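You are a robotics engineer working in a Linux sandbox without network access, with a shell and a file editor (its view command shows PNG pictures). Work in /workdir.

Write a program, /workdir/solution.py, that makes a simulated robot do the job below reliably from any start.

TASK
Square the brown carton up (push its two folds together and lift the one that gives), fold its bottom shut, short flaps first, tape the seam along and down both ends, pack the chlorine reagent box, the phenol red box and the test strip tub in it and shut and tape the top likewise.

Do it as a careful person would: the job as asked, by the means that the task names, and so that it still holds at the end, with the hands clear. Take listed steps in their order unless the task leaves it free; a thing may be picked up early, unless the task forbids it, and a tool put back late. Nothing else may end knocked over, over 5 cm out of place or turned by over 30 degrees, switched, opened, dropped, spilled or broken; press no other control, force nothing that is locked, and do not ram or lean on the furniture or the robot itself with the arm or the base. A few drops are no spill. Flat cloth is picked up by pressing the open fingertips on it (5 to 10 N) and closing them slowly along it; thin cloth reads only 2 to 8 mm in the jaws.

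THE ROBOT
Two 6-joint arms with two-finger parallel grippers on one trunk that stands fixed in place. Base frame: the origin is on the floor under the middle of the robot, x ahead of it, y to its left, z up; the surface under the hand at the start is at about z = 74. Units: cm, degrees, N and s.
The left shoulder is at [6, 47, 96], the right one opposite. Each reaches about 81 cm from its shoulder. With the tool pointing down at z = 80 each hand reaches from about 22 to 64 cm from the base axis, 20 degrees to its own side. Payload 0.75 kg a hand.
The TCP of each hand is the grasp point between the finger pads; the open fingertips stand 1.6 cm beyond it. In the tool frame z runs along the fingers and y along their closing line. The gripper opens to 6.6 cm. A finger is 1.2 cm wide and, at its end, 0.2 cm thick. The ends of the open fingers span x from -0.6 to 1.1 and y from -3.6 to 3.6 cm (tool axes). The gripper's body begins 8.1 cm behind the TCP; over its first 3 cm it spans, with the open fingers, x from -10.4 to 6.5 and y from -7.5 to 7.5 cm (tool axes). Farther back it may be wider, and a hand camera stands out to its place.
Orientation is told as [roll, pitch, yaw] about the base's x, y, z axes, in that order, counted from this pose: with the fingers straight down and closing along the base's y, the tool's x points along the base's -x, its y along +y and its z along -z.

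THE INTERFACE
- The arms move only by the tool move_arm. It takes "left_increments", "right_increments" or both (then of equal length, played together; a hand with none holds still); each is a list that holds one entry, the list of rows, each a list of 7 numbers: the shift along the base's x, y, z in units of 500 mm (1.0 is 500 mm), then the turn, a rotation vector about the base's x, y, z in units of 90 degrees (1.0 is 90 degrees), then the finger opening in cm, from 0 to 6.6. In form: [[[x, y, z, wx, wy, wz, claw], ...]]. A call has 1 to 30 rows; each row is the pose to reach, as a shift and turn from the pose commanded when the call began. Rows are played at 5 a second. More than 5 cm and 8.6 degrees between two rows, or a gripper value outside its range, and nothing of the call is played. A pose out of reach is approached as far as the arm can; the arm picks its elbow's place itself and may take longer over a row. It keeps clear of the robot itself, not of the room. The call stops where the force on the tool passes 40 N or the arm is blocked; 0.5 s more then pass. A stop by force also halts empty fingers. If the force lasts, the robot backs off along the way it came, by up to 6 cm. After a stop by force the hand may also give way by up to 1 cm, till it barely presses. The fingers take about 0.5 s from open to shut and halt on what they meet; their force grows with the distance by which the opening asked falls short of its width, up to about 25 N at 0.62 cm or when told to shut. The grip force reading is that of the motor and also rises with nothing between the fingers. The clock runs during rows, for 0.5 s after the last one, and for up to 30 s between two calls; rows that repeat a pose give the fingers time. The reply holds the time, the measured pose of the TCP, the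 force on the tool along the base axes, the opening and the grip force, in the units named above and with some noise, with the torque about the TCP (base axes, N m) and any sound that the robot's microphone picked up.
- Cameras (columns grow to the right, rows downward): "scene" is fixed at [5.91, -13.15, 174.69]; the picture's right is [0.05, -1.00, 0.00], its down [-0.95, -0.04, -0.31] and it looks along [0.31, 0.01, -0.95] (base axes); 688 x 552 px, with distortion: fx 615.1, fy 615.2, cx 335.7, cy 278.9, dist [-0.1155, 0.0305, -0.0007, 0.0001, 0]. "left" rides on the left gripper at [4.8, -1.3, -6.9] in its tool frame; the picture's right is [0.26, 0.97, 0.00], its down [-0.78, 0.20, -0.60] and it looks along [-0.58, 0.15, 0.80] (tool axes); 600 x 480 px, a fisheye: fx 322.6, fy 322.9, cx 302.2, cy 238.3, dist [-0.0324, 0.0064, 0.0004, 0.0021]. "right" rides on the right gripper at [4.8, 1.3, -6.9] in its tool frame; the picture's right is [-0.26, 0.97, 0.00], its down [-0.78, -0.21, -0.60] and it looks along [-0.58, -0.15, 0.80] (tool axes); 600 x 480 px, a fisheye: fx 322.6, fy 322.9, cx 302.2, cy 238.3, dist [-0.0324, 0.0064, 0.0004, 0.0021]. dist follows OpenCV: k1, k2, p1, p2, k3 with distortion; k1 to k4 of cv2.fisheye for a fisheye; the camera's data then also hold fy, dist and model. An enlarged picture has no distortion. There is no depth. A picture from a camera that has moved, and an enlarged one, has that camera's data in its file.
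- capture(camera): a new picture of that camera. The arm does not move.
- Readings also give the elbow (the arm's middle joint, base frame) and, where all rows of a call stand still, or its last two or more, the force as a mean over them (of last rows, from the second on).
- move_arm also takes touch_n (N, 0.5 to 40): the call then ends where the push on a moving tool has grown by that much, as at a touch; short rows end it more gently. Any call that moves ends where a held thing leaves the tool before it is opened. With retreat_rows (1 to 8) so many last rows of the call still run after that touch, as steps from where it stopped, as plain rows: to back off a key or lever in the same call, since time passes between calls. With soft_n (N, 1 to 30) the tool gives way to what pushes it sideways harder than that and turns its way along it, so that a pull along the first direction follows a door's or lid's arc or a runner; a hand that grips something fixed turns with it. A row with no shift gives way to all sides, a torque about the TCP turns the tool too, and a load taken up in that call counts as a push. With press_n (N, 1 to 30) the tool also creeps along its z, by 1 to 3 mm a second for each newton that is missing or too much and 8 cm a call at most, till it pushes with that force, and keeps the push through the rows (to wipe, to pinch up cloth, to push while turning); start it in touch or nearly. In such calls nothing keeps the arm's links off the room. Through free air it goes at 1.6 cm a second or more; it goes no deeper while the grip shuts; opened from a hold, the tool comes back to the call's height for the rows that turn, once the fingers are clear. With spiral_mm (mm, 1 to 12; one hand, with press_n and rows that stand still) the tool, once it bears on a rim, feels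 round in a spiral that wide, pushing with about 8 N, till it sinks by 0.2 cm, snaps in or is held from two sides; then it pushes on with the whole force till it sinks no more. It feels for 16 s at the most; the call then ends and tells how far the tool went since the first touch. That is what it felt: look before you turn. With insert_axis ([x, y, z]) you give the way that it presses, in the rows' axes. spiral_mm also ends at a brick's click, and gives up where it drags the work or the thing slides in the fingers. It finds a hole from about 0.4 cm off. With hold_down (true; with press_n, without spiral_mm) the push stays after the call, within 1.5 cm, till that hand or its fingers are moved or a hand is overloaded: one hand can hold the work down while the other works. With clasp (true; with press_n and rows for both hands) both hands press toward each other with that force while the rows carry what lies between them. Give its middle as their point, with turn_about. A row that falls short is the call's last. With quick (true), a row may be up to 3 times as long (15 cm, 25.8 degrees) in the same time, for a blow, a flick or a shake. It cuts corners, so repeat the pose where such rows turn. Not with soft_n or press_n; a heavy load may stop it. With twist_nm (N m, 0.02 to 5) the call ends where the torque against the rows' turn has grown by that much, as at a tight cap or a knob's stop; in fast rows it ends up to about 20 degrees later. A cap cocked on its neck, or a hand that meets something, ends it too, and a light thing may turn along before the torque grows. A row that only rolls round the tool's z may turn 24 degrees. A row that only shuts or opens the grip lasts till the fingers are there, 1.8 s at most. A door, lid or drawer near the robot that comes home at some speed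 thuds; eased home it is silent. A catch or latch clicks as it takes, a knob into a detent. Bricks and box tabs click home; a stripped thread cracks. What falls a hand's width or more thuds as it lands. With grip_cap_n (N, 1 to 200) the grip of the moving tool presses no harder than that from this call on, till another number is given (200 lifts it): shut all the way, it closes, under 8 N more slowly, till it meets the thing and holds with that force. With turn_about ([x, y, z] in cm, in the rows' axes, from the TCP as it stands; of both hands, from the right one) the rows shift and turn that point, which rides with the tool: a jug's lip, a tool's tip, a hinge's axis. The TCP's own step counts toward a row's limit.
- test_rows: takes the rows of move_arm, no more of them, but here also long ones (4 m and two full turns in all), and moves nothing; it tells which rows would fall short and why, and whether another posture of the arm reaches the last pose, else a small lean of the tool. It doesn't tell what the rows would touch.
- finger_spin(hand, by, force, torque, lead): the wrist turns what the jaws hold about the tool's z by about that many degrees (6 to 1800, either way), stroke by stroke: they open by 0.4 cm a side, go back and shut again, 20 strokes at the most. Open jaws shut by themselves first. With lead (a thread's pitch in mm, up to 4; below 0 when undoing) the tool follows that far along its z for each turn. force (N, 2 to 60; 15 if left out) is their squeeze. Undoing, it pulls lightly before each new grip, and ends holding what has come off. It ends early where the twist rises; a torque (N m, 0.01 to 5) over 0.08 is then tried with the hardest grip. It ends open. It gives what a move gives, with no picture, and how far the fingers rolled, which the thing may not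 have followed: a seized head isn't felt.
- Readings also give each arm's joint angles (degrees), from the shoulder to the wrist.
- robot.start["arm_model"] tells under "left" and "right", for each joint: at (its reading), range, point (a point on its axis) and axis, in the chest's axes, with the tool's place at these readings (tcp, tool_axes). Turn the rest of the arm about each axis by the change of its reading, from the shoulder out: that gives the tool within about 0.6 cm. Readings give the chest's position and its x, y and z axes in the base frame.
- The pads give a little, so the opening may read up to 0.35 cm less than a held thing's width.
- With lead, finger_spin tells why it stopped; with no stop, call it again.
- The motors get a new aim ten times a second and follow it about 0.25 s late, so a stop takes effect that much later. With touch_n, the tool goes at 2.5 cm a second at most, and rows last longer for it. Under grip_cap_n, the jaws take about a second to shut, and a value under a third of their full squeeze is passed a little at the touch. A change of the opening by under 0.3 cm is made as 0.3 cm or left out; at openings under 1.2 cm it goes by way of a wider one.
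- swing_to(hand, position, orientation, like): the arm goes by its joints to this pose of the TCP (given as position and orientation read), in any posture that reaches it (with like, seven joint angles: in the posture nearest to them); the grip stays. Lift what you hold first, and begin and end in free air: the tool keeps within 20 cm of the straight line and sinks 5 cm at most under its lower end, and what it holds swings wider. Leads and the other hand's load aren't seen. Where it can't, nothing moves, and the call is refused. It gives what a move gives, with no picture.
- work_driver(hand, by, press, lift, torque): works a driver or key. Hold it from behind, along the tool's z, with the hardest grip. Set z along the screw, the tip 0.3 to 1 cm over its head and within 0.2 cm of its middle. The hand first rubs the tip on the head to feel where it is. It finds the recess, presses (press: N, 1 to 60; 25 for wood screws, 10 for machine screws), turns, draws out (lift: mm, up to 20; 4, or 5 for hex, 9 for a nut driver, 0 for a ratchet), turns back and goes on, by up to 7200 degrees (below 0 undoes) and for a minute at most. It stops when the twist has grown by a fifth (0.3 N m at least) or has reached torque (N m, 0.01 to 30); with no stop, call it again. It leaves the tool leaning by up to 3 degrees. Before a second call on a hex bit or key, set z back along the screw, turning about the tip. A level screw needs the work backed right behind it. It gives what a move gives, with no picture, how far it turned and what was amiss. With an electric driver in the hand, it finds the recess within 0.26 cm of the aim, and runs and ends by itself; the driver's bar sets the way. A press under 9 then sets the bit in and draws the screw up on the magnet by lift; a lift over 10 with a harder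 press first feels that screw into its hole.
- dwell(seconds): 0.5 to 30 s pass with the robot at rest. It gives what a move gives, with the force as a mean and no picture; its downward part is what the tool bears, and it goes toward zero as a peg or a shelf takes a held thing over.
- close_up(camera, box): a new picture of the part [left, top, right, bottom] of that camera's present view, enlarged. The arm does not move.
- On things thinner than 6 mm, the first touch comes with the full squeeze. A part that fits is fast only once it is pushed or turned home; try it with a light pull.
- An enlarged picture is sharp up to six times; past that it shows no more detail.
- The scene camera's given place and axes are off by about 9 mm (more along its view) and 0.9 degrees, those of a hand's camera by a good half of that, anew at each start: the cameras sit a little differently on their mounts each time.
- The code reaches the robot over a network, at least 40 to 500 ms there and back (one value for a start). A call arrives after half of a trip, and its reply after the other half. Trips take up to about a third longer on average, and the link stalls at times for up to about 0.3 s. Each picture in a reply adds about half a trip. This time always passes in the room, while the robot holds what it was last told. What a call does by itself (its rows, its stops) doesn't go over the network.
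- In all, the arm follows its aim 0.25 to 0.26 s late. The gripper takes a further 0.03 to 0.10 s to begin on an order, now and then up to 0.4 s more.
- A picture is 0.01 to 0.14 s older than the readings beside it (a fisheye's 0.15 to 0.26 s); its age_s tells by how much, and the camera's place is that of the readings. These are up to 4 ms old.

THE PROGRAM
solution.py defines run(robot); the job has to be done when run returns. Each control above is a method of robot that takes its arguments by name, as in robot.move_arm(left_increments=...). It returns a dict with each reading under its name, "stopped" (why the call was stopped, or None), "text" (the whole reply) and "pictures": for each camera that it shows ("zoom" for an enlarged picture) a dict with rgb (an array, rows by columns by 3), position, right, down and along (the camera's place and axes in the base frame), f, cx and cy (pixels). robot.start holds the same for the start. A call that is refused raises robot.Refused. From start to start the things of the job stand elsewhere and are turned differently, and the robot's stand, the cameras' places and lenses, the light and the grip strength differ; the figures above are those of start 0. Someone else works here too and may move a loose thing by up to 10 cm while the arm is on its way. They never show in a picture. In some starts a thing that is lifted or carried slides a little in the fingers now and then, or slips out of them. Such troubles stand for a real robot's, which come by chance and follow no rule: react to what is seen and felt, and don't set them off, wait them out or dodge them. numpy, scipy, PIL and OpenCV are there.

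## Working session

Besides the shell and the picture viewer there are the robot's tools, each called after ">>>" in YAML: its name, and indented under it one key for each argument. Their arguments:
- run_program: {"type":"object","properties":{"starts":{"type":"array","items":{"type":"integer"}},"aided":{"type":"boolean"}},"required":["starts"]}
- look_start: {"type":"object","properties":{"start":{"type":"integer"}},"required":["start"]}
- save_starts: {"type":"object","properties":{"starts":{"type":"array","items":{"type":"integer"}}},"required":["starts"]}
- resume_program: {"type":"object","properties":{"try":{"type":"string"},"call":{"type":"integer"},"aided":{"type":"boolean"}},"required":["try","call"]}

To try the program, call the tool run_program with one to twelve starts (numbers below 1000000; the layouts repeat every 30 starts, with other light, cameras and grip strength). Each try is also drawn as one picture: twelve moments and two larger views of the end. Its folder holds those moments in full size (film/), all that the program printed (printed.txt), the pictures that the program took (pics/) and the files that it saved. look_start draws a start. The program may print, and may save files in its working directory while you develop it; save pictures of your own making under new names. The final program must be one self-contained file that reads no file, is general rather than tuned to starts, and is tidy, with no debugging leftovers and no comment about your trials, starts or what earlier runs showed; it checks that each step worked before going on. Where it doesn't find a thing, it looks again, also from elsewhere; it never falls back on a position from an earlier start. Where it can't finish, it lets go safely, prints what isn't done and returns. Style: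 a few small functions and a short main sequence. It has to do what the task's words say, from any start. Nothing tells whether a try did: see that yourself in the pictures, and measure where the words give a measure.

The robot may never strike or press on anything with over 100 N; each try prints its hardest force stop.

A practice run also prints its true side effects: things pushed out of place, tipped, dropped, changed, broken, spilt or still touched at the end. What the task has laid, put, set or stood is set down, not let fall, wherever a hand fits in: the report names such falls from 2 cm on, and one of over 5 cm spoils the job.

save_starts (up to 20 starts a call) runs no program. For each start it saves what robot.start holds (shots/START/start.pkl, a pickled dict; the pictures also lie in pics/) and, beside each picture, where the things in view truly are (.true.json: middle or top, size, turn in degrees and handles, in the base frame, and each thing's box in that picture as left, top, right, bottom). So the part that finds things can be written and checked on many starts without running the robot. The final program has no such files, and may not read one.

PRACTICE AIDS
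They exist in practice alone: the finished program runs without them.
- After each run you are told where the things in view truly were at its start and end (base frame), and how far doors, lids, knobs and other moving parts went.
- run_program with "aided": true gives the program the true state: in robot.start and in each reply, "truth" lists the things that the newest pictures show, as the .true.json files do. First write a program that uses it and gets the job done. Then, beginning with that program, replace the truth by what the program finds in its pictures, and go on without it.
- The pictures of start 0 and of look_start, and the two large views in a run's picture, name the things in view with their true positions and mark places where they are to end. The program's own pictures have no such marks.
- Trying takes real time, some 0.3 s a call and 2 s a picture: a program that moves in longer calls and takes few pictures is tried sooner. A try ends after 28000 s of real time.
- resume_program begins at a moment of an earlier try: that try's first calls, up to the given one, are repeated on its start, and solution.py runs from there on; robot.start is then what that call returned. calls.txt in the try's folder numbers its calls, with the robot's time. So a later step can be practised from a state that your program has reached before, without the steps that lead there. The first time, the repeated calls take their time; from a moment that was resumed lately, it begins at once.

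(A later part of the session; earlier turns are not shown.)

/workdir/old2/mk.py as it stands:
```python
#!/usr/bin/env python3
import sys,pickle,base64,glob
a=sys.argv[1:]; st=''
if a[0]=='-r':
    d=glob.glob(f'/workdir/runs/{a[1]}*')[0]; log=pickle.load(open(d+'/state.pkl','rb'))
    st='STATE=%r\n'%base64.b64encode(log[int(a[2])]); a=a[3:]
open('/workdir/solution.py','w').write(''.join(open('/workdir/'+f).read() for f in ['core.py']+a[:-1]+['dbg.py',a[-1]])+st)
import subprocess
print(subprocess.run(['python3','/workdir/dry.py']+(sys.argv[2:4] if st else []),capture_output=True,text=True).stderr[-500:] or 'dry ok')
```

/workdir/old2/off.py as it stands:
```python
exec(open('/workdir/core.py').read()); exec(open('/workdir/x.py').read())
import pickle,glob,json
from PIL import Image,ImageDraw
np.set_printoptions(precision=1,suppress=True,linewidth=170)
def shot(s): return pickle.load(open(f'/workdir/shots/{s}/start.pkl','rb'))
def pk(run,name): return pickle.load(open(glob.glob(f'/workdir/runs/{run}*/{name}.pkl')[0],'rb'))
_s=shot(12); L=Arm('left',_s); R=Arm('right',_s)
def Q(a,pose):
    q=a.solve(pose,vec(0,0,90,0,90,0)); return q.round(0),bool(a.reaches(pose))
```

```bash
cd /workdir && cat see.py && cat main.py && cat dbg.py && cat x1.py
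```

```text
# ---------------------------------------------------------------- pictures

CARD, MAGENTA, ORANGE, TEAL, BLUE = (37, 0.075), (-12, 0.08), (33, 0.09), (185, 0.09), (-144, 0.09)  # hue, strength
CORNERS = np.array(list(product((0, 1), repeat=3)), float)
EDGES = np.array([[i, j] for i in range(8) for j in range(i) if np.abs(CORNERS[i] - CORNERS[j]).sum() == 1])
GRID = np.stack(np.meshgrid(np.arange(14, 72, 0.5), np.arange(-85, 50, 0.5), TABLE), -1)[:, :, 0]

# shape(x) gives a thing's blocks for x = (x, y, yaw, ...); the last `blanks` of them hide its tints.
Model = namedtuple("Model", "shape tints blanks")


def sample(image, pixels):
    """The image's values at an array of pixels (rows x columns x 2)."""
    pixels = pixels.astype(np.float32)
    return cv2.remap(image, pixels[..., 0], pixels[..., 1], cv2.INTER_LINEAR, borderMode=cv2.BORDER_CONSTANT)


def edge_points(blocks):
    ends = blocks[:, EDGES]
    return ends[:, :, :1] + (ends[:, :, 1:] - ends[:, :, :1]) * np.linspace(0, 1, 13)[:, None]


def silhouette(model, pixels, size):
    mask = np.zeros(size, np.uint8)
    for i, one in enumerate(pixels):
        hull = cv2.convexHull((np.clip(one.reshape(-1, 2), -3000, 3000) * 16).astype(np.int32))
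        cv2.fillConvexPoly(mask, hull, 255 * (i < len(pixels) - model.blanks), shift=4)
    return mask


class View:
    """A picture of a hand's camera, and where that sat."""

    def __init__(self, picture, arm):
        self.lens, self.arm, self.q = picture, arm, arm.q
        p, R = arm.forward(self.q)
        self.at = R.T @ (picture["position"] - p)
        self.axes = R.T @ np.column_stack([picture["right"], picture["down"], picture["along"]])
        self.colours = self.balanced(cv2.GaussianBlur(picture["rgb"].astype(np.float32), (0, 0), 0.8))
        self.chroma = self.colours / (self.colours.sum(-1, keepdims=True) + 0.2) @ np.column_stack(
            [unit([2, -1, -1]), unit([0, 1, -1])]).astype(np.float32)
        dark = (self.colours.max(-1) < np.clip(0.5 - 3 * norm(self.chroma), 0.21, 0.33)).astype(np.uint8)
        self.hidden = cv2.dilate(cv2.erode(dark, np.ones((9, 9))), np.ones((15, 15))) > 0
        self.scores = {}

    @property
    def pose(self):
        errors = self.arm.errors
        return within(self.arm.pose_at(self.q), self.at + errors[:3], turn(errors[3:6]) @ self.axes)

    def project(self, points):
        (p, R), lens, k = self.pose, self.lens, self.lens["dist"]
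        x, y, z = np.moveaxis((points - p) @ R, -1, 0)
        r = np.hypot(x, y) + 1e-9
        t = np.minimum(np.arctan2(r, z), 1.5)
        t = t * (1 + k[0] * t ** 2 + k[1] * t ** 4 + k[2] * t ** 6 + k[3] * t ** 8)
        return np.stack([lens["f"] * x / r * t + lens["cx"], lens["fy"] * y / r * t + lens["cy"]], -1)

    def shows(self, pixels):
        return ((pixels >= 3) & (pixels < vec(*self.lens["rgb"].shape[1::-1]) - 4)).all(-1)

    def balanced(self, rgb):
        """Colours as shares of those of the bare table."""
        pixels = self.project(GRID[40:226, 14:88])
        seen = sample(rgb, pixels)[self.shows(pixels)]
        seen = seen[seen.max(1) < 250]
        if len(seen) < 20:
            seen = rgb.reshape(-1, 3)
        self.arm.whites.append(np.median(seen[seen.min(1) >= 0.6 * np.percentile(seen.min(1), 90)], axis=0))
        return rgb / np.median(self.arm.whites[:15], axis=0).astype(np.float32)

    def score(self, tints):
        """Above 0 where the picture has one of these tints, and not a number on the dark robot."""
        if tints not in self.scores:
            parts = [(self.chroma @ vec(cos(hue), sin(hue)) - strength, self.chroma @ vec(-sin(hue), cos(hue)))
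                     for hue, strength in tints]
            score = np.max([along - 2 * np.maximum(np.abs(across) - 0.03, 0) for along, across in parts], axis=0)
            score = cv2.morphologyEx(score.astype(np.float32), cv2.MORPH_CLOSE, np.ones((3, 3)))
            self.scores[tints] = np.where(self.hidden, np.nan, score).astype(np.float32)
        return self.scores[tints]

    def ignore(self, thing):
        """Treat the part of the picture that a thing takes up as hidden."""
        mask = silhouette(thing.model, self.project(edge_points(thing.model.shape(thing.x))), self.hidden.shape)
        self.hidden, self.scores = self.hidden | (cv2.dilate(mask, np.ones((13, 13))) > 0), {}

    def agreement(self, model, points):
        """The tinted area in a silhouette, less the rest of it and what is tinted around it, in square cm."""
        pixels = self.project(points)
        scale = self.lens["f"] / norm(points[0, 0, 0] - self.pose[0])
        margin = int(scale) + 1
        low = np.maximum(pixels.min((0, 1, 2)).astype(int) - margin, 0)
        high = np.maximum(pixels.max((0, 1, 2)).astype(int) + margin, 0)
        tinted = np.sign(self.score(model.tints)[low[1]:high[1], low[0]:high[0]])
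        if not tinted.size:
            return 0
        mask = silhouette(model, pixels - low, tinted.shape)
        around = cv2.dilate(mask, np.ones((2 * margin, 2 * margin))) > mask
        return (np.nansum(tinted[mask > 0]) - np.sum(tinted[around] > 0)) / scale ** 2

    def match(self, model, points, reach):
        """Of the outline's points: index, normal, way along it to the tint's border, and weight."""
        pixels = self.project(points)
        mask, along = silhouette(model, pixels, self.hidden.shape), np.gradient(pixels, axis=2)
        along[:, :, [0, -1]] = 0
        along, pixels = along.reshape(-1, 2), pixels.reshape(-1, 2)
        normals = along[:, ::-1] * (1, -1) / (norm(along)[:, None] + 1e-9)
        sides = sample(mask, pixels[:, None] + normals[:, None] * vec(-1.5, 1.5)[:, None]) / 255
        normals *= np.sign(sides[:, :1] - sides[:, 1:])
        slack = np.hypot(0.7, 30 / norm(points - self.pose[0]).reshape(-1, 1))  # pixels a step: more from near
        steps = np.arange(-reach - 2.5, reach + 3)
        lines = pixels[:, None] + (normals * slack)[:, None] * steps[:, None]
        profile = np.where(self.shows(lines), sample(self.score(model.tints), lines), np.nan)
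        seen = (np.ptp(sides, axis=1) > 0.8) & np.isfinite(profile[:, reach + 1:reach + 5]).all(1)
        profile, steps = np.clip(profile[seen], -0.12, 0.15), steps[2:-3] + 0.5
        drop = np.nan_to_num(profile[:, :-3] - profile[:, 3:])
        before, here, after = drop[:, :-2], drop[:, 1:-1], drop[:, 2:]
        border = (here > np.maximum(before, after)) & (here > 0.04) & (profile[:, :-5] > 0)
        ways = np.where(border, steps + (after - before) / np.maximum(4 * here - 2 * (before + after), 1e-6), 1e3)
        way = ways[np.arange(len(ways)), (border * here / (1 + (steps / reach) ** 2)).argmax(1)]
        return np.flatnonzero(seen), (normals / slack)[seen], way, np.minimum(norm(along / slack)[seen] / 5, 1)


def fit(views, model, guess, spread, reaches=(12, 8, 5, 3, 3)):
    """The x near the guess whose outline suits the views best, and the share of it that they bear out."""
    x = np.array(guess, float)
    for reach in reaches:
        points = edge_points(model.shape(x))
        matches = [view.match(model, points, reach) for view in views]

        def outline(x):
            points = edge_points(model.shape(x)).reshape(-1, 3)
            return np.concatenate([(view.project(points[index]) * normals).sum(1)
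                                   for view, (index, normals, *_) in zip(views, matches)])

        here = outline(x)
        slopes = np.column_stack([(outline(x + step) - here) * 100 for step in np.diag(spread) / 100])
        ways, worth = (np.concatenate([match[k] for match in matches]) for k in (2, 3))
        step = np.zeros(len(x))
        for _ in range(6):
            weighted = slopes.T * worth / (1 + ((slopes @ step - ways) / (reach / 3)) ** 2) ** 2 / reach ** 2 * 4
            step = np.linalg.solve(weighted @ slopes + np.eye(len(x)), weighted @ ways - (x - guess) / spread)
        x = x + step * spread
    return x, worth @ (np.abs(ways) < 2.5) / (worth.sum() + 5)


def climb(views, model, x, steps):
    """Go by ever finer steps to the best agreement. Gives it and its x."""
    def agreement(x):
        points = edge_points(model.shape(x))[:, :, ::4]
        return sum(view.agreement(model, points) for view in views)

    best, moves = agreement(x), np.diag(steps)
    for scale in (1, 0.5, 0.25):
        for _ in range(10):
            last = best
            for move in np.vstack([moves, -moves]) * scale:
                value = agreement(x + move)
                if value > best:
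                    x, best = x + move, value
            if best == last:
                break
    return best, x


def patches(view, tints, height, area):
    """The middles of the tinted patches at this height over the table that have about this area."""
    pixels = view.project(GRID + Z * height)
    tinted = (sample(view.score(tints), pixels) > 0) & view.shows(pixels)
    _, _, stats, middles = cv2.connectedComponentsWithStats(tinted.astype(np.uint8))
    sizes = stats[1:, cv2.CC_STAT_AREA] / 4 / area
    return [GRID[0, 0, :2] + middles[1 + i] / 2 for i in np.argsort(np.abs(np.log(sizes)))[:6] if 0.25 < sizes[i] < 5]


# ---------------------------------------------------------------- shapes

LENGTH, WIDTH, FLAP, CARD_THICKNESS = 22.35, 15.35, 7.5, 0.35  # of the carton, between the middles of its walls


def block(origin, a, b, c):
    """The corners of a block, from one of them and its three edges."""
    return origin + CORNERS @ np.array([a, b, c])


def box(low, high):
    return block(vec(*low), *np.diag(vec(*high) - low))


def drum(x, y, radius, low, high):
    """An upright cylinder, as blocks that cross."""
    bar = box((-radius, -radius * 0.2, low), (radius, radius * 0.2, high))
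    return [point((vec(x, y, 0), rot(Z, angle)), bar) for angle in np.arange(0, 180, 22.5)]


def rigid(blocks, *tints, blanks=0):
    return Model(lambda x: point(on_table(*x[:3]), blocks), tints, blanks)


def lying_shape(x):
    """The carton on its front wall, its bottom towards -x and its end walls raised by the angle x[3]."""
    rise = vec(0, -cos(x[3]), sin(x[3])) * 15.17
    left, right = vec(0, 11.13, 0.175), vec(0, -10.95 - 0.2 * sin(x[3]), 0.175)
    lift, blocks = Z * CARD_THICKNESS * cos(x[3]), []
    for start, way, hinge in ((left, right - left, 5.1), (left + lift, rise, 4.75),
                              (left + lift + rise, right - left, 5.1), (right, rise, 4.75)):
        across, inset = np.cross(unit(way), X) * CARD_THICKNESS, unit(way) * 0.4
        blocks.append(block(start - across / 2 - X * 5.05, X * 10.1, way, across))
        blocks += [block(start - across / 2 + end * hinge + inset, end * (FLAP + 0.05), way - 2 * inset, across)
                   for end in (X, -X)]
    return point(on_table(*x[:3]), blocks)


def standing(hinge):
    """The carton upright, its seam along y; x[3:] are the angles of its short flaps, then of its long ones."""
    def shape(x):
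        blocks = [box((-7.75, -11.25, hinge - 10.1), (7.75, 11.25, hinge)), box((-7.8, -10.7, 0), (7.8, 10.7, hinge)),
                  box((-7.2, -11.3, 0.4), (7.2, 11.3, hinge))]
        for out, angle in zip((Y, -Y, X, -X), x[3:]):
            short, along = abs(out[1]), np.cross(Z, out)
            half, span = (LENGTH / 2, WIDTH / 2 - 0.4) if short else (WIDTH / 2, LENGTH / 2 - 0.4)
            way, across = Z * cos(angle) - out * sin(angle), (out * cos(angle) + Z * sin(angle)) * CARD_THICKNESS
            start = out * half + Z * (hinge - 0.4 * short) - along * span - across / 2
            blocks.append(block(start, way * FLAP, along * 2 * span, across))
        return point(on_table(*x[:3]), blocks)
    return Model(shape, (CARD,), 0)


def packet(length, width, height, tint):
    """A box whose top is white but for a stripe."""
    return rigid([box((-length / 2, -width / 2, 0), (length / 2, width / 2, height)),
                  box((-length / 2, -width / 2, height), (length / 2, 0.08 * width, height))], tint, blanks=1)


class Thing:
    """Something on the table: x is where it was last seen, and spread how far off that may be."""

    proof = 0.6  # the share of its outline that the pictures must bear out

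    def __init__(self, name, model, middle, area, yaws, angles=()):
        self.name, self.model, self.middle, self.area, self.yaws = name, model, vec(*middle), area, yaws
        self.x, self.spread = vec(0, 0, 0, *angles), vec(1.5, 1.5, 8, *[12] * len(angles))

    @property
    def pose(self):
        return on_table(*self.x[:3])

    def at(self, local, axes):
        return within(self.pose, local, axes)

    def clears(self, place, room):
        """Whether it keeps out of the rectangle that reaches so far to either side of a place."""
        outline = self.model.shape(self.x)[..., :2].reshape(-1, 2)
        return ((outline.min(0) > place + room) | (outline.max(0) < place - room)).any()

    def stayed(self, views):
        x, support = fit(views, self.model, self.x, np.r_[self.spread[:3], np.ones(len(self.x) - 3)])
        return support > 0.35 and norm(x[:2] - self.x[:2]) < 1.4

    def guesses(self, views):
        """The poses all over the table that agree best with the views, the best first."""
        places = [place for view in views for place in patches(view, self.model.tints, self.middle[2], self.area)]
        starts = [vec(*(place - (rot(Z, yaw) @ self.middle)[:2]), yaw, *self.x[3:])
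                  for place, yaw in product(places, self.x[2] + vec(*self.yaws))]
        peaks = [climb(views, self.model, x, self.spread) for x in [self.x, *starts]]
        return [x for _, x in sorted(peaks, key=lambda peak: -peak[0])[:3]]

    def find(self, views):
        """Look for it where it was, then all over the table. Gives how far it has moved."""
        fits = [fit(views, self.model, self.x, self.spread) if views else (self.x, 0)]
        if views and fits[0][1] < 0.68:
            fits += [fit(views, self.model, guess, self.spread) for guess in self.guesses(views)]
        x, support = max(fits, key=lambda result: result[1])
        if support < self.proof:
            raise Trouble(f"the {self.name} is not to be seen")
        moved, self.x = norm(x[:2] - self.x[:2]), x
        return moved


class Carton(Thing):
    """The carton. While it lies, it has no hinge height."""

    def __init__(self):
        super().__init__("carton", Model(lying_shape, (CARD,), 0), (0, -7.5, 1), 900, (-30, 0, 30), [2])
        self.hinge = None

    def stands(self, x, y, yaw, hinge):
        """Take it to stand here, with the hinges of its upright flaps at this height over the table."""
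        super().__init__("carton", standing(hinge), (0, 0, hinge), 700, (-30, 0, 30), [0] * 4)
        self.x[:3], self.hinge = (x, y, yaw), hinge

    def facing(self, local, axes):
        """A pose from the middle of its hinges' plane, with y towards its left wall."""
        return within(raised(on_table(*self.x[:2], wrap(self.x[2], 90)), self.hinge), local, axes)


class Item(Thing):
    """Something to pack. Without a length it is round."""

    proof, squeeze = 0.45, 10

    def __init__(self, name, tint, width, height, length=None):
        self.round, self.width, self.height, self.length = not length, width, height, length or width
        if self.round:
            super().__init__(name, rigid(drum(0, 0, width / 2, 0, height), tint), (0, 0, height / 2), 28, [0])
        else:
            model = packet(length, width, height, tint)
            super().__init__(name, model, (0, 0.5, height - 0.5), 0.6 * length * width, range(0, 360, 30))

    def stowed(self):
        return min(norm(self.x[:2] - slot) for slot in SLOTS) < 2 and (self.round or abs(wrap(self.x[2], 180)) < 15)


def contents():
    return [Item("chlorine reagent box", MAGENTA, 4.8, 3.4, 9.5), Item("phenol red box", ORANGE, 4.4, 3.0, 7.5),
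            Item("test strip tub", TEAL, 4.85, 4.5)]


class Gun(Thing):
    """The tape gun. It lies on its plate, its nose towards x."""

    width, squeeze = 2.3, 200

    def __init__(self):
        blocks = [box((-15.35, -2.95, 1.6), (-2.3, -0.45, 4.2)), *drum(4, 0.9, 5.4, 0.6, 5.4)]
        super().__init__("tape gun", rigid(blocks, ORANGE, BLUE), (0.5, 0, 3), 140, (-30, 0, 30))


def recover(rig):
    """Let go and get clear."""
    for arm in rig.arms:
        with suppress(Trouble):
            rig.clench(arm, OPEN)
            rig.go(arm, backed(arm.aim, 2.5), push=ZERO)
    with suppress(Trouble):
        withdraw(rig, *rig.arms)


def attempt(rig, step, *things):
    """Do a step, and begin it anew where it fails."""
    for remaining in (3, 2, 1, 0):
        try:
            return step(rig, *things)
        except Trouble:
            recover(rig)
            if not remaining:
                raise


def run(robot):
    rig = Rig(robot)
    steps = work(rig, Carton(), contents(), Gun())
    for i, (_, step, *things) in enumerate(steps):
        try:
            attempt(rig, step, *things)
        except (Trouble, robot.Refused) as trouble:
            print(f"Stopped, because {trouble}. Not done:", "; ".join(name for name, *_ in steps[i:]))
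            return

# ---- dev harness
import pickle, base64, time, traceback, sys
from PIL import Image
np.set_printoptions(precision=2,suppress=True,linewidth=200)
class D: known={}; fresh=set(); base=0; calls=0; log={}; last=None; t=0; finds=0; heard=[]; shots=0
LOG=sys.stdout if 'dry' in __import__('os').getcwd() else open('log.txt','w')
def say(*a): print(f'[{D.base+D.calls}]',' '.join(' '.join(str(x) for x in a).split()).replace('[ ','[').replace('. ',' ').replace('.]',']').replace(' ]',']'),file=LOG,flush=True)
class Spy:
    def __init__(s,r): s.r=r; s.start=r.start; s.Refused=r.Refused; s.see(r.start)
    def see(s,r):
        if 'truth' in r: D.known.update({t['name']:t for t in r['truth']}); D.fresh={t['name'] for t in r['truth']}
        if 'left_position' in r: D.last={k:v for k,v in r.items() if k!='pictures'}
        h=[l[7:] for l in r.get('text','').split('\n') if l.startswith('heard')]; D.heard+=h
        if r.get('stopped'): say('STOP',r['stopped'][:130])
        elif ' short' in r.get('text',''): say('TEXT',[l[:200] for l in r['text'].split('\n') if 'short' in l])
    def __getattr__(s,n):
        def f(**k):
            r=getattr(s.r,n)(**k); D.calls+=1
            if D.calls>globals().get('CAP',1e9): say('CAP'); raise SystemExit
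            s.see(r); return r
        return f
def flaps():
    fl={}
    for n,t in D.known.items():
        n=n.split()
        if n[0]=='brown' and 'now' in t:
            k=''.join(w[0] for w in n[2:]); fl['W' if k[1]=='w' else k[:2]]=180-t['now'] if k=='bw' else t['now']
    return ' '.join(f'{k}={v:.0f}' for k,v in sorted(fl.items()) if abs(v)>0.7)
def true_x(th):
    t=D.known.get({'carton':'brown carton','tape gun':'blue tape gun'}.get(th.name,th.name))
    if not t: return None
    if th.name!='carton': return vec(*t['centre'][:2],t['yaw'])
    if len(th.x)==4: return vec(*t['centre'][:2],t['yaw']+90)
    l,r=(D.known.get(f'brown carton {s} wall') for s in ('left','right'))
    if l and r:
        l,r=vec(*l['centre']),vec(*r['centre']); return vec(*(l+r)[:2]/2,th.x[2]+wrap(heading(l-r)-90-th.x[2],180))
def line(tag='',*arms):
    o=tag
    for a in arms: o+=f" {a.name[0].upper()}{a.pose[0].round(1)} e{a.error.round(1)} F{np.round(D.last[a.name+'_force'])}"+(f" w{a.width}" if a.grip<6.6 else '')
    t=D.known.get('brown carton'); h=D.heard[:]; D.heard.clear()
    say(o,f"C{t['centre']} y{t['yaw']:.0f} t{t['tilt']}" if t else '',flaps(),h or '')
def keep(file,views,**k):
    pickle.dump(dict(views=[(dict(v.lens,rgb=cv2.imencode('.jpg',v.lens['rgb'],[1,95])[1]),v.arm.name,v.q,v.arm.errors) for v in views],whites={v.arm.name:v.arm.whites[:15] for v in views},known=D.known,**k),open(file+'.pkl','wb'))
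_fit=fit
def fit(*a,**k):
    x,D.support=_fit(*a,**k)
    D.fitx=x; D.best=max(getattr(D,'best',0),D.support)
    if len(x)>20: say('calib',D.support.round(2),len(a[0]),'L',x[3:18].round(1),'R',x[18:].round(1)); keep('calib',a[0])
    return x,D.support
_find=Thing.find
def find(th,views,*a,**k):
    x0=th.x.copy(); n=f'f{D.base+D.calls:04d}'; keep(n,views,name=th.name,x=x0,hinge=getattr(th,'hinge',None)); D.best=0
    try: r=_find(th,views,*a,**k)
    except Trouble: say('NOT FOUND',th.name,round(float(D.best),2),true_x(th)); raise
    t=true_x(th); d='?' if t is None else np.r_[th.x[:2]-t[:2],0 if 'tub' in th.name else wrap(th.x[2]-t[2])].round(1)
    say('find',th.name[:6],''.join(v.arm.name[0] for v in views),th.x.round(1),'err',d,f's{D.best:.2f} moved {r:.1f}',flaps() if th.name=='carton' else ''); return r
Thing.find=find
_stayed=Thing.stayed
def stayed(th,views):
    keep(f'f{D.base+D.calls:04d}',views,name=th.name,x=th.x,hinge=getattr(th,'hinge',None)); r=_stayed(th,views)
    if not r or D.support<0.7: say('stayed',r,round(float(D.support),2),(D.fitx-th.x).round(1))
    return r
Thing.stayed=stayed
_recover=recover
def recover(rig):
    e=sys.exc_info()[1]; say('TROUBLE',e,[f.name for f in traceback.extract_tb(e.__traceback__)][1:4] if e else ''); line('',*rig.arms)
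    if globals().get('STRICT'): raise SystemExit
    _recover(rig)
_play=Rig.play
def play(rig,tracks,*a,**k):
    for arm,rows in tracks.items():
        for q in rows:
            if (q<JOINT_RANGE[:,0]-3).any() or (q>JOINT_RANGE[:,1]+3).any(): say('RANGE',arm.name,q.round(0),[f.name for f in traceback.extract_stack()][-5:-1]); break
    _play(rig,tracks,*a,**k); st=traceback.extract_stack(); fs=[f for f in st if f.name in TRACE]
    if fs and 'brown carton' in D.known and not any(f.name in ('withdraw','swing','settle','rise') for f in st):
        f=fs[-1]; c=D.things[0]; t=true_x(c); P=c.pose; o=f'{f.name[:6]}:{(f.line or "")[4:22]}|'
        for arm in tracks: o+=f" {arm.name[0].upper()}{((arm.pose[0]-P[0])@P[1]).round(2)} e{(arm.error@P[1]).round(1)} F{np.round(D.last[arm.name+'_force'])}"+(f" w{arm.width}" if arm.grip<6.6 else '')
        h=D.heard[:]; D.heard.clear(); tt=D.known['brown carton']
        say(o,'C',np.r_[((vec(*t[:2],74)-P[0])@P[1])[:2],wrap(t[2]-c.x[2])].round(1) if t is not None else '',f"z{tt['centre'][2]} t{tt['tilt']}",flaps(),h or '')
Rig.play=play; TRACE=()
def snap(rig,c,name=None,at=None,half=90):
    v=rig.look(c)[0]; p=v.lens
    if at is not None:
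        u,w=v.project(vec(*at)); H,W=p['rgb'].shape[:2]; hv=half*H/W; u=np.clip(u,half,W-half); w=np.clip(w,hv,H-hv)
        p=rig.robot.close_up(camera=c.name,box=[int(u-half),int(w-hv),int(u+half),int(w+hv)])['pictures']['zoom']
    if name is None: name=f'a{D.shots:02d}'; D.shots+=1
    Image.fromarray(p['rgb']).save(name+'.png'); keep(name,[v]); return v
def mark(rig,things,tag):
    st=([{k:v for k,v in o.__dict__.items() if k not in('model','robot','stand','left','right','arms')} for o in (rig.left,rig.right,rig,*things)],D.known,D.base+D.calls,D.last)
    D.log[tag]=pickle.dumps(st); pickle.dump(D.log,open('state.pkl','wb'))
def run(robot):
    st=pickle.loads(base64.b64decode(STATE)) if 'STATE' in globals() else None
    if st and 'left_position' not in robot.start: robot.start=dict(st[3],**robot.start)
    robot=Spy(robot); rig=Rig(robot); carton,items,gun=Carton(),contents(),Gun(); things=[carton,*items,gun]
    if st:
        for o,d in zip((rig.left,rig.right,rig,*things),[d for d in st[0] if set(d)!={'errors'}]): o.__dict__.update(d)
        D.known,D.base=st[1],st[2]
        if len(carton.x)>4: carton.model=standing(carton.hinge)
    D.rig,D.things=rig,things
    steps=work(rig,carton,items,gun)
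    try:
        for i,(name,step,*args) in enumerate(steps):
            if i<FIRST: continue
            mark(rig,things,i); say(f'== {i} {name} t={D.last["clock"]:.0f}')
            if i>LAST: break
            attempt(rig,step,*args)
        else: mark(rig,things,len(steps)); say(f'== end t={D.last["clock"]:.0f}')
        if 'extra' in globals(): extra(rig,carton,items,gun)
    except Trouble as e: say('GAVE UP',e)
    except SystemExit: pass
    except Exception:
        if LOG is sys.stdout: raise
        say('CRASH',traceback.format_exc()[-900:]); print('crash')
def scene(rig,tag=None):
    p=rig.robot.capture(camera='scene')['pictures']['scene']
    Image.fromarray(p['rgb']).save(f's{D.shots:02d}.png'); D.shots+=1
    if tag is not None: line(tag,*rig.arms)
def gtrue(rig,tag=''):
    """hold parameters from the truth"""
    arm=rig.right; g=D.known['blue tape gun']; p,R=arm.pose_at(arm.q); off=getattr(D,'gauge',vec(-0.7,-0.1,0))
    c=R.T@(vec(*g['centre'])+off-p); h=R.T@(vec(*g['handles'][0])+off-p)
    F=D.things[0].facing(ZERO,np.eye(3)); d=unit(c-h); n=unit(np.cross(d,Y)); n=n if n[2]<0 else -n
    x=rot(n,-11)@d; y=np.cross(n,x); G=np.column_stack([x,y,n]); tcp=vec(0,0,2.9)-G.T@c
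    say(tag,f"p{np.degrees(np.arcsin(G[2,0])):.0f} k{-np.degrees(np.arcsin(G[1,0])):.0f}",(tcp-HANDLE).round(1),'ro',((p+R@(c+G@(ROLLER-Z*2.9))-F[0])@F[1]).round(1),f"w{arm.width}",'' if 'blue tape gun' in D.fresh else 'STALE',D.heard[:] or ''); D.heard.clear()
    return tcp,G.T
_pl=Rig.play
def pl(rig,tracks,*a,**k):
    _pl(rig,tracks,*a,**k); st=traceback.extract_stack()
    fs=[f for f in st if f.name in ('take_gun','hold_shut','set_gun','lay_tape')]
    if fs and not any(f.name in('settle','search','pick') for f in st) and 'blue tape gun' in D.known:
        c=D.things[0]; F=c.facing(ZERO,np.eye(3)); o=f'{(fs[-1].line or "")[4:30]}|'
        if not any(f.name=='bear' for f in st): scene(rig)
        for arm in tracks: o+=f" {arm.name[0].upper()}{((arm.pose[0]-F[0])@F[1]).round(1)} e{(arm.error@F[1]).round(1)}"
        if rig.right in tracks: gtrue(rig,o)
        else: say(o,(true_x(c)-c.x[:3]).round(1),flaps())
Rig.play=pl
def extra(rig,carton,items,gun):
    L,R=rig.arms
    take_gun(rig,gun); hold_shut(rig,carton); set_gun(rig,carton)
    mark(rig,D.things,'set')
    lay_tape(rig,carton); line('',L,R)
    rig.swing({L:aimed(L,vec(40,-1,90),leaning(L,35),36)},hold=2); snap(rig,L)
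```

```bash
cd /workdir && cat mk.py dry.py ed.py ms lg tr_ | head -220; ls runs | tail -15; ls runs/078_start12
```

```text
#!/usr/bin/env python3
"""mk.py [-r TRY STEP] [-l LAST] [-s] [extra.py]"""
import sys,pickle,base64,glob,subprocess
a=sys.argv[1:]; tail='FIRST,LAST=0,99\n'; first=0; last=99; st=''; ex=''; dry=[]
while a:
    k=a.pop(0)
    if k=='-r':
        d=glob.glob(f'/workdir/runs/{a.pop(0)}*')[0]; tag=a.pop(0); tag=int(tag) if tag.isdigit() else tag; b=pickle.load(open(d+'/state.pkl','rb'))[tag]
        first=tag if isinstance(tag,int) else 99; st+='STATE=%r\n'%base64.b64encode(b); print('resume',d.split('/')[-1],'call',pickle.loads(b)[2]); dry=[d.split('start')[-1]]
    elif k=='-l': last=int(a.pop(0))
    elif k=='-t': st+='TRACE=%r\n'%a.pop(0).split(',')
    elif k=='-c': st+='CAP=%d\n'%int(a.pop(0))
    elif k=='-s': st+='STRICT=1\n'
    else: ex+=open(k).read()
src=''.join(open('/workdir/'+f).read() for f in ('core.py','see.py','job.py','main.py','dbg.py'))+ex+f'FIRST,LAST={first},{last}\n'+st
open('/workdir/solution.py','w').write(src)
r=subprocess.run(['python3','/workdir/dry.py']+dry,capture_output=True,text=True); print(r.stdout[-1500:],r.stderr[-1200:])
"""Runs solution.py against a mock that only follows the commands."""
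import sys,pickle,glob,os,io,json,contextlib,numpy as np,runpy
os.makedirs('/tmp/dry',exist_ok=True); os.chdir('/tmp/dry')
for s in (sys.argv[1:] or ['12']):
    g=runpy.run_path('/workdir/solution.py'); g=g['run'].__globals__; vec=g['vec']
    st=pickle.load(open(f'/workdir/shots/{int(s)%30}/start.pkl','rb')); known=json.load(open('/workdir/v/layouts.json'))[str(int(s)%30)]
    class Mock:
        Refused=ZeroDivisionError
        def __init__(s): s.start=dict(st,truth=[])
        def __getattr__(s,n):
            def f(**k):
                for v in (k.get('left_increments'),k.get('right_increments')):
                    if v:
                        a=np.vstack([np.zeros(7),v[0]]); r=g['Rotation'].from_rotvec(a[:,3:6]*90,degrees=True)
                        assert np.linalg.norm(np.diff(a[:,:3],axis=0),axis=1).max()*50<5 and np.degrees((r[1:]*r[:-1].inv()).magnitude()).max()<8.6,'row too long'
                return dict(s.start,stopped=None,text='',pictures=dict(st['pictures'],zoom=st['pictures']['scene']))
            return f
    rd=g['Arm'].read
    def read(s,r):
        if not hasattr(s,'joints'): return rd(s,r)
        s.q=s.joints; s.width=s.grip or getattr(g['D'],'width',0)
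    g['Arm'].read=read
    def find(th,views,*a,**k):
        if not th.x[:2].any(): th.x[:3]=known[th.name]
        if hasattr(th,'width'): g['D'].width=th.width
        if th.name=='carton' and len(th.x)==4 and g['D'].calls>getattr(g['D'],'bore',1e9): th.x[:3]=44.2,-1,-2
        import traceback
        if th.name=='carton' and len(th.x)==4 and th.x[3]<6 and 'square' in [f.name for f in traceback.extract_stack()]:
            g['D'].sq=getattr(g['D'],'sq',0)+1
            if g['D'].sq>3: th.x[3]=10
        return 0
    g['Thing'].find=find
    g['Thing'].stayed=lambda *a:True
    def guesses(th,views): find(th,views); return [th.x]
    g['Thing'].guesses=guesses
    def bear(rig,arm,force,most,**k): rig.go(arm,push=force); g['D'].bore=g['D'].calls
    g['Rig'].bear=bear
    g['Rig'].look=lambda s,*c:[]
    g['fit']=lambda v,m,x,*a,**k:(np.array(x,float),1)
    g['keep']=lambda *a,**k:0; g['snap']=g['scene']=g['gtrue']=lambda *a,**k:0; g['STRICT']=1
    if os.path.exists('/workdir/dry_extra.py'): exec(open('/workdir/dry_extra.py').read())
    o=io.StringIO()
    g['LOG']=o
    try:
        with contextlib.redirect_stdout(o): g['run'](Mock())
    finally:
        L=o.getvalue().split('\n'); bad=[l for l in L if any(w in l for w in ('CRASH','RANGE','TROUBLE','GAVE','CLEAR'))]
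        print(s,'dry',[l for l in L if '==' in l][-1:],*bad[:5],sep='\n ' if bad else ' ')
def sub(f,a,b):
    s=open('/workdir/'+f).read(); assert s.count(a)==1,(f,a,s.count(a)); open('/workdir/'+f,'w').write(s.replace(a,b))
def cut(f,a,b,new):
    """replace from the start of a up to (not including) b"""
    s=open('/workdir/'+f).read(); assert s.count(a)==1,(f,a,s.count(a)); i=s.index(a); j=s.index(b,i+1) if b else len(s); open('/workdir/'+f,'w').write(s[:i]+new+s[j:])
#!/usr/bin/env python3
"""ms RUN glob [cols] [crop l,t,r,b] [size]"""
import sys,glob
from PIL import Image
a=sys.argv; fs=sorted(glob.glob(f'/workdir/runs/{a[1]}*/{a[2]}.png')); cols=int(a[3]) if len(a)>3 else 4
ims=[Image.open(f).convert('RGB') for f in fs]
if len(a)>4 and a[4]!='-': ims=[im.crop(tuple(map(int,a[4].split(',')))) for im in ims]
w=int(a[5]) if len(a)>5 else 1280//cols; h=w*ims[0].size[1]//ims[0].size[0]
W=Image.new('RGB',(w*min(cols,len(ims)),h*((len(ims)+cols-1)//cols)))
for i,im in enumerate(ims): W.paste(im.resize((w,h),Image.LANCZOS),(i%cols*w,i//cols*h))
W.save('/workdir/v/m.jpg',quality=90); print(len(ims))
#!/bin/bash
# lg RUN [from-step] [n]
for d in runs/$1*; do echo "#### $d"; grep -v '|' $d/log.txt | cut -c1-150 | awk -v s="== ${2:-2} " 'index($0,s){p=1} p||/TROUB|NOT|stayed|STOP|TEXT/' | head -${3:-36}; done
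#!/bin/bash
# tr_ RUN from to
awk -F'[][]' -v a=$2 -v b=$3 '$2>=a && $2<=b' runs/$1*/log.txt | cut -c1-${4:-170}
069_start28
069_start5
070_start12
070_start28
070_start5
071_start12
071_start28
071_start5
072_start12
073_start12
074_start12
075_start12
076_start12
077_start12
078_start12
calls.txt
f0295.pkl
f0303.pkl
f0305.pkl
f0315.pkl
film
film.png
log.txt
pics
printed.txt
s00.png
s01.png
s02.png
s03.png
s04.png
s05.png
s06.png
s07.png
s08.png
s09.png
s10.png
s11.png
solution.py
state.pkl
```

```bash
cd /workdir && cat runs/078_start12/log.txt | cut -c1-220; tail -8 runs/078_start12/calls.txt | cut -c1-250; ./ms 078 's*' 4 120,60,620,460
```

```text
[293] == end t=577
[295] find tape g r [38.9 -50.8 3.6] err [-0.8 -0.1 1.6] s0.74 moved 64.0
[303] find tape g rrrr [38.8 -50.7 1.1] err [-0.9 0 -0.9] s0.66 moved 0.2
[305] find tape g r [38.9 -50.6 4.8] err [-0.8 0.1 2.8] s0.61 moved 0.2
[312] shift(arm, Z * 4, vec(min(| R[-4.2 -52.5 2.5] e[0.1 0 0] p36 k0 [-0.4 -0.1 -0.8] ro [14.9 -52.8 0.6] w2.17
[314] r(rig, carton, {arm: finge| L[-8.1 -0.1 8] e[-0.1 -0.1 -0] [0.9 -0.4 -0.6] W=88 bb=44 bt=2 fb=43 lb=88 rb=88
[317] r(rig, carton, {arm: finge| L[-8.1 -0.1 6.3] e[-0.1 -0.1 -0.2] [0.9 -0.4 -0.6] W=88 bb=44 bt=2 fb=43 lb=88 rb=88
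[322] go(arm, fingers(height), s| L[-8 -0.1 4.4] e[0 -0.1 0.4] [0.8 -0.3 -0.6] W=88 bb=49 bt=2 fb=45 lb=88 rb=88
[324] go(arm, fingers(height), s| L[-7.9 -0.1 3.5] e[0.1 -0.1 0.5] [0.8 -0.3 -0.6] W=88 bb=57 bt=1 fb=54 lb=88 rb=88
[326] go(arm, fingers(height), s| L[-8 -0.2 2.8] e[0 -0.2 1] [0.8 -0.4 -0.6] W=88 bb=64 bt=2 fb=62 lb=89 rb=89
[328] go(arm, fingers(height), s| L[-7.9 -0.2 2.1] e[0.1 -0.2 1.3] [0.8 -0.4 -0.6] W=88 bb=71 bt=2 fb=70 lb=89 rb=89
[329] bear(arm, -Z * 14, 3)| L[-8 0.2 0.1] e[0 0.2 -0.3] [0.8 -0 -0.3] W=88 bb=90 fb=90 lb=90 rb=90
[330] bear(arm, -Z * 14, 3)| L[-8 0 0.1] e[0 0 0.3] [0.8 -0.2 -0.3] W=88 bb=90 bt=1 fb=90 lb=90 rb=90
[331] bear(arm, -Z * 14, 3)| L[-8.1 0.2 0.3] e[-0.1 0.2 0.2] [0.8 -0.1 -0.4] W=88 bb=89 fb=88 lb=90 rb=90
[333] swing({arm: gun_hand(carto| R[2.9 -35.8 7] e[0 -0.1 0.2] p36 k1 [-0.4 -0.3 -0.7] ro [3.9 -22.6 -0.3] w2.17
[335] go(arm, gun_hand(carton, (| R[2.9 -25.8 4.9] e[-0.1 -0.1 0.1] p36 k1 [-0.5 -0.2 -0.7] ro [4 -12.4 -2.4] w2.17
[338] go(arm, *[gun_hand(carton,| R[4.4 -11.4 -2.1] e[0.4 -0.6 -0.1] p-10 k0 [0 -0.2 -0.9] ro [4.5 -10.8 -2.1] w2.17
[340] go(arm, gun_hand(carton, (| R[15.1 -13.2 -3] e[0.1 -0.2 -0] p-9 k0 [0 -0.2 -0.9] ro [15.2 -12.5 -3] w2.17
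[342] go(right, roller(15, -5.5,| R[15 0.1 -5.4] e[-0 0.1 0.1] p-10 k0 [-0.1 -0.1 -0.9] ro [15.1 0.7 -5.5] w2.17
[346] STOP stopped in row 2 (right hand): the force on the tool passed its limit at 40 N (the readings are from after the stop); the commande
[346] GAVE UP stopped in row 2 (right hand): the force on the tool passed its limit at 40 N (the readings are from after the stop); the commanded pose is now the measured one
339 654.8 s move_arm
340 655.0 s capture
341 658.1 s move_arm
342 658.4 s capture
343 659.9 s move_arm
344 661.0 s move_arm
345 662.2 s move_arm
346 663.6 s move_arm
12
```

View /workdir/v/m.jpg

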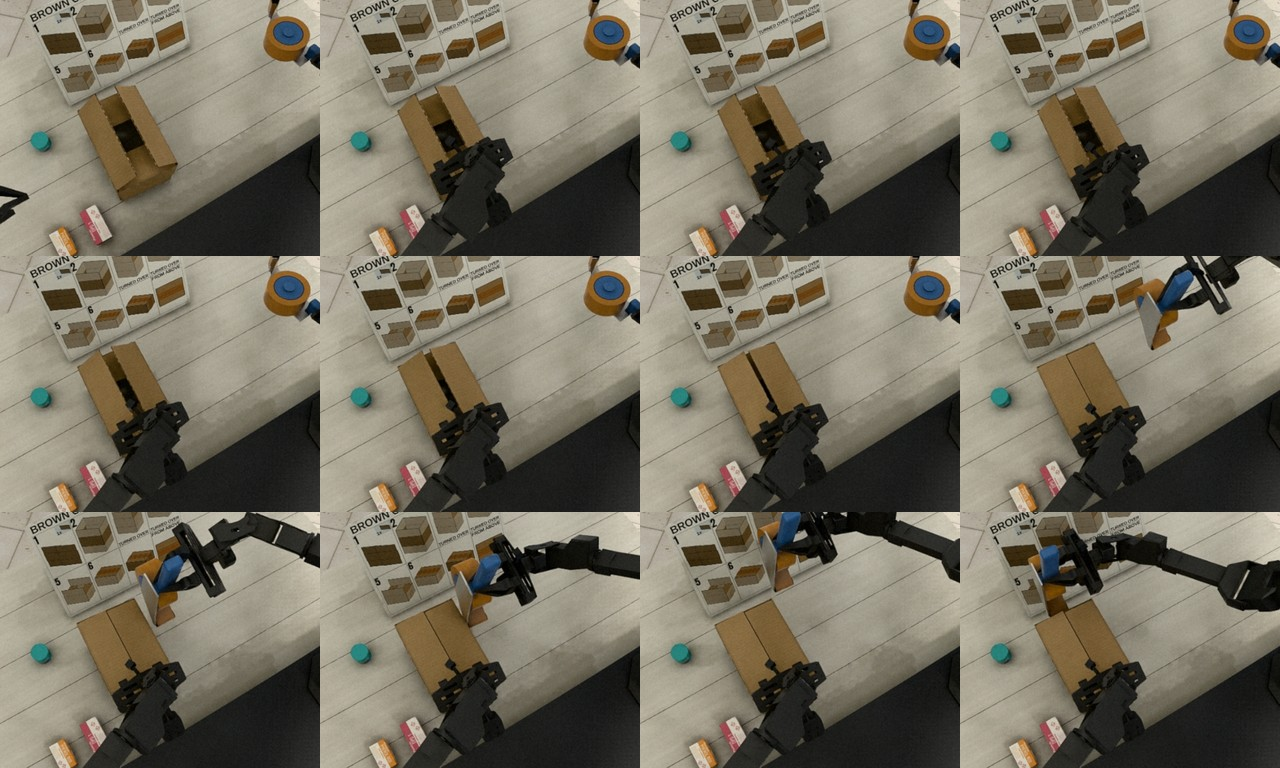

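```bash
cd /workdir && cat an27.py; cat off.py; cat runs/078_start12/printed.txt | tail -5; ls runs/078_start12/pics | tail; cat runs/078_start12/calls.txt | head -3
```

```text
from off import *
exec(open('/workdir/job.py').read())
for pitch in (36.6,20,5,-10):
  hold=HANDLE+vec(-0.7,0,-0.6),rot(Y,-pitch)@DOWN
  R.tip=hold[1].T@(ROLLER-hold[0])
  for cx,cy,phi in ((37,-3,0),(40,-5,0),(40,-8,10),(38,-8,20),(38,-12,20),(36,-10,30)):
    o=''
    for hinge in (17.7,10.5):
      F=raised(on_table(cx,cy,phi),hinge); q=lambda s,z,le:R.solve(within(F,(s,0,z),rot(Y,-le)@UPRIGHT@hold[1]))
      o+=f'| far q3 {q(13,0.5,10)[2]:.0f} near '+' '.join(f"{le}:"+'/'.join(f'{v%360:.0f}' for v in q(-13.5,-5,le)[3:]) for le in (35,45,55))
    print(pitch,cx,cy,phi,o)
exec(open('/workdir/core.py').read()); exec(open('/workdir/see.py').read())
import pickle,glob,json,time
from PIL import Image,ImageDraw
np.set_printoptions(precision=2,suppress=True,linewidth=170)
def shot(s): return pickle.load(open(f'/workdir/shots/{s}/start.pkl','rb'))
def pk(run,name): return pickle.load(open(glob.glob(f'/workdir/runs/{run}*/{name}.pkl')[0],'rb'))
def truth(s):
    k={}
    for f in glob.glob(f'/workdir/shots/{s}/pics/*.true.json'): k.update({t['name']:t for t in json.load(open(f))['things']})
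    return k
_s=shot(12); L=Arm('left',_s); R=Arm('right',_s)
def Q(a,pose): return a.solve(pose).round(0),bool(a.reaches(pose))
def overlay(v,model,x,crop=True,size=500,reach=3):
    P=edge_points(model.shape(x)); i,n,w,_=v.match(model,P,reach); px=v.project(P).reshape(-1,2); p=px[i]
    lo=np.clip(px.min(0)-15,0,None) if crop else vec(0,0); hi=np.minimum(px.max(0)+15,v.hidden.shape[::-1]) if crop else vec(*v.hidden.shape[::-1])
    d=max(20,(hi-lo).max()); k=size/d; lo=lo.astype(int)
    im=Image.fromarray(v.lens['rgb']).transform((size,size),Image.AFFINE,(1/k,0,lo[0],0,1/k,lo[1]),Image.BICUBIC); D=ImageDraw.Draw(im)
    for a,ww in zip(p,w):
        a=(a+.5-lo)*k; D.ellipse([a[0]-1.3,a[1]-1.3,a[0]+1.3,a[1]+1.3],fill=(0,255,0) if abs(ww)<2.5 else (255,0,0))
    return im
def sheet(ims,cols=4,out='/workdir/v/m.jpg'):
    w,h=ims[0].size; W=Image.new('RGB',(w*min(cols,len(ims)),h*((len(ims)+cols-1)//cols)))
    for i,im in enumerate(ims): W.paste(im,(i%cols*w,i//cols*h))
    W.save(out,quality=90)
def views_of(run,name):
    d=pk(run,name); C={'left':Arm('left',_s),'right':Arm('right',_s)}; V=[]
    for lens,n,q,e in d['views']:
        if n=='scene': continue
        C[n].q=q; C[n].errors=e; C[n].whites=list(d.get('whites',{}).get(n,C[n].whites)); V.append(View(dict(lens,rgb=cv2.imdecode(lens['rgb'],1)),C[n]))
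    return V,d
382_scene.json
382_scene.png
384_scene.json
384_scene.png
387_scene.json
387_scene.png
389_scene.json
389_scene.png
391_scene.json
391_scene.png
1 4.3 s move_arm
2 6.0 s move_arm
3 6.2 s capture
```

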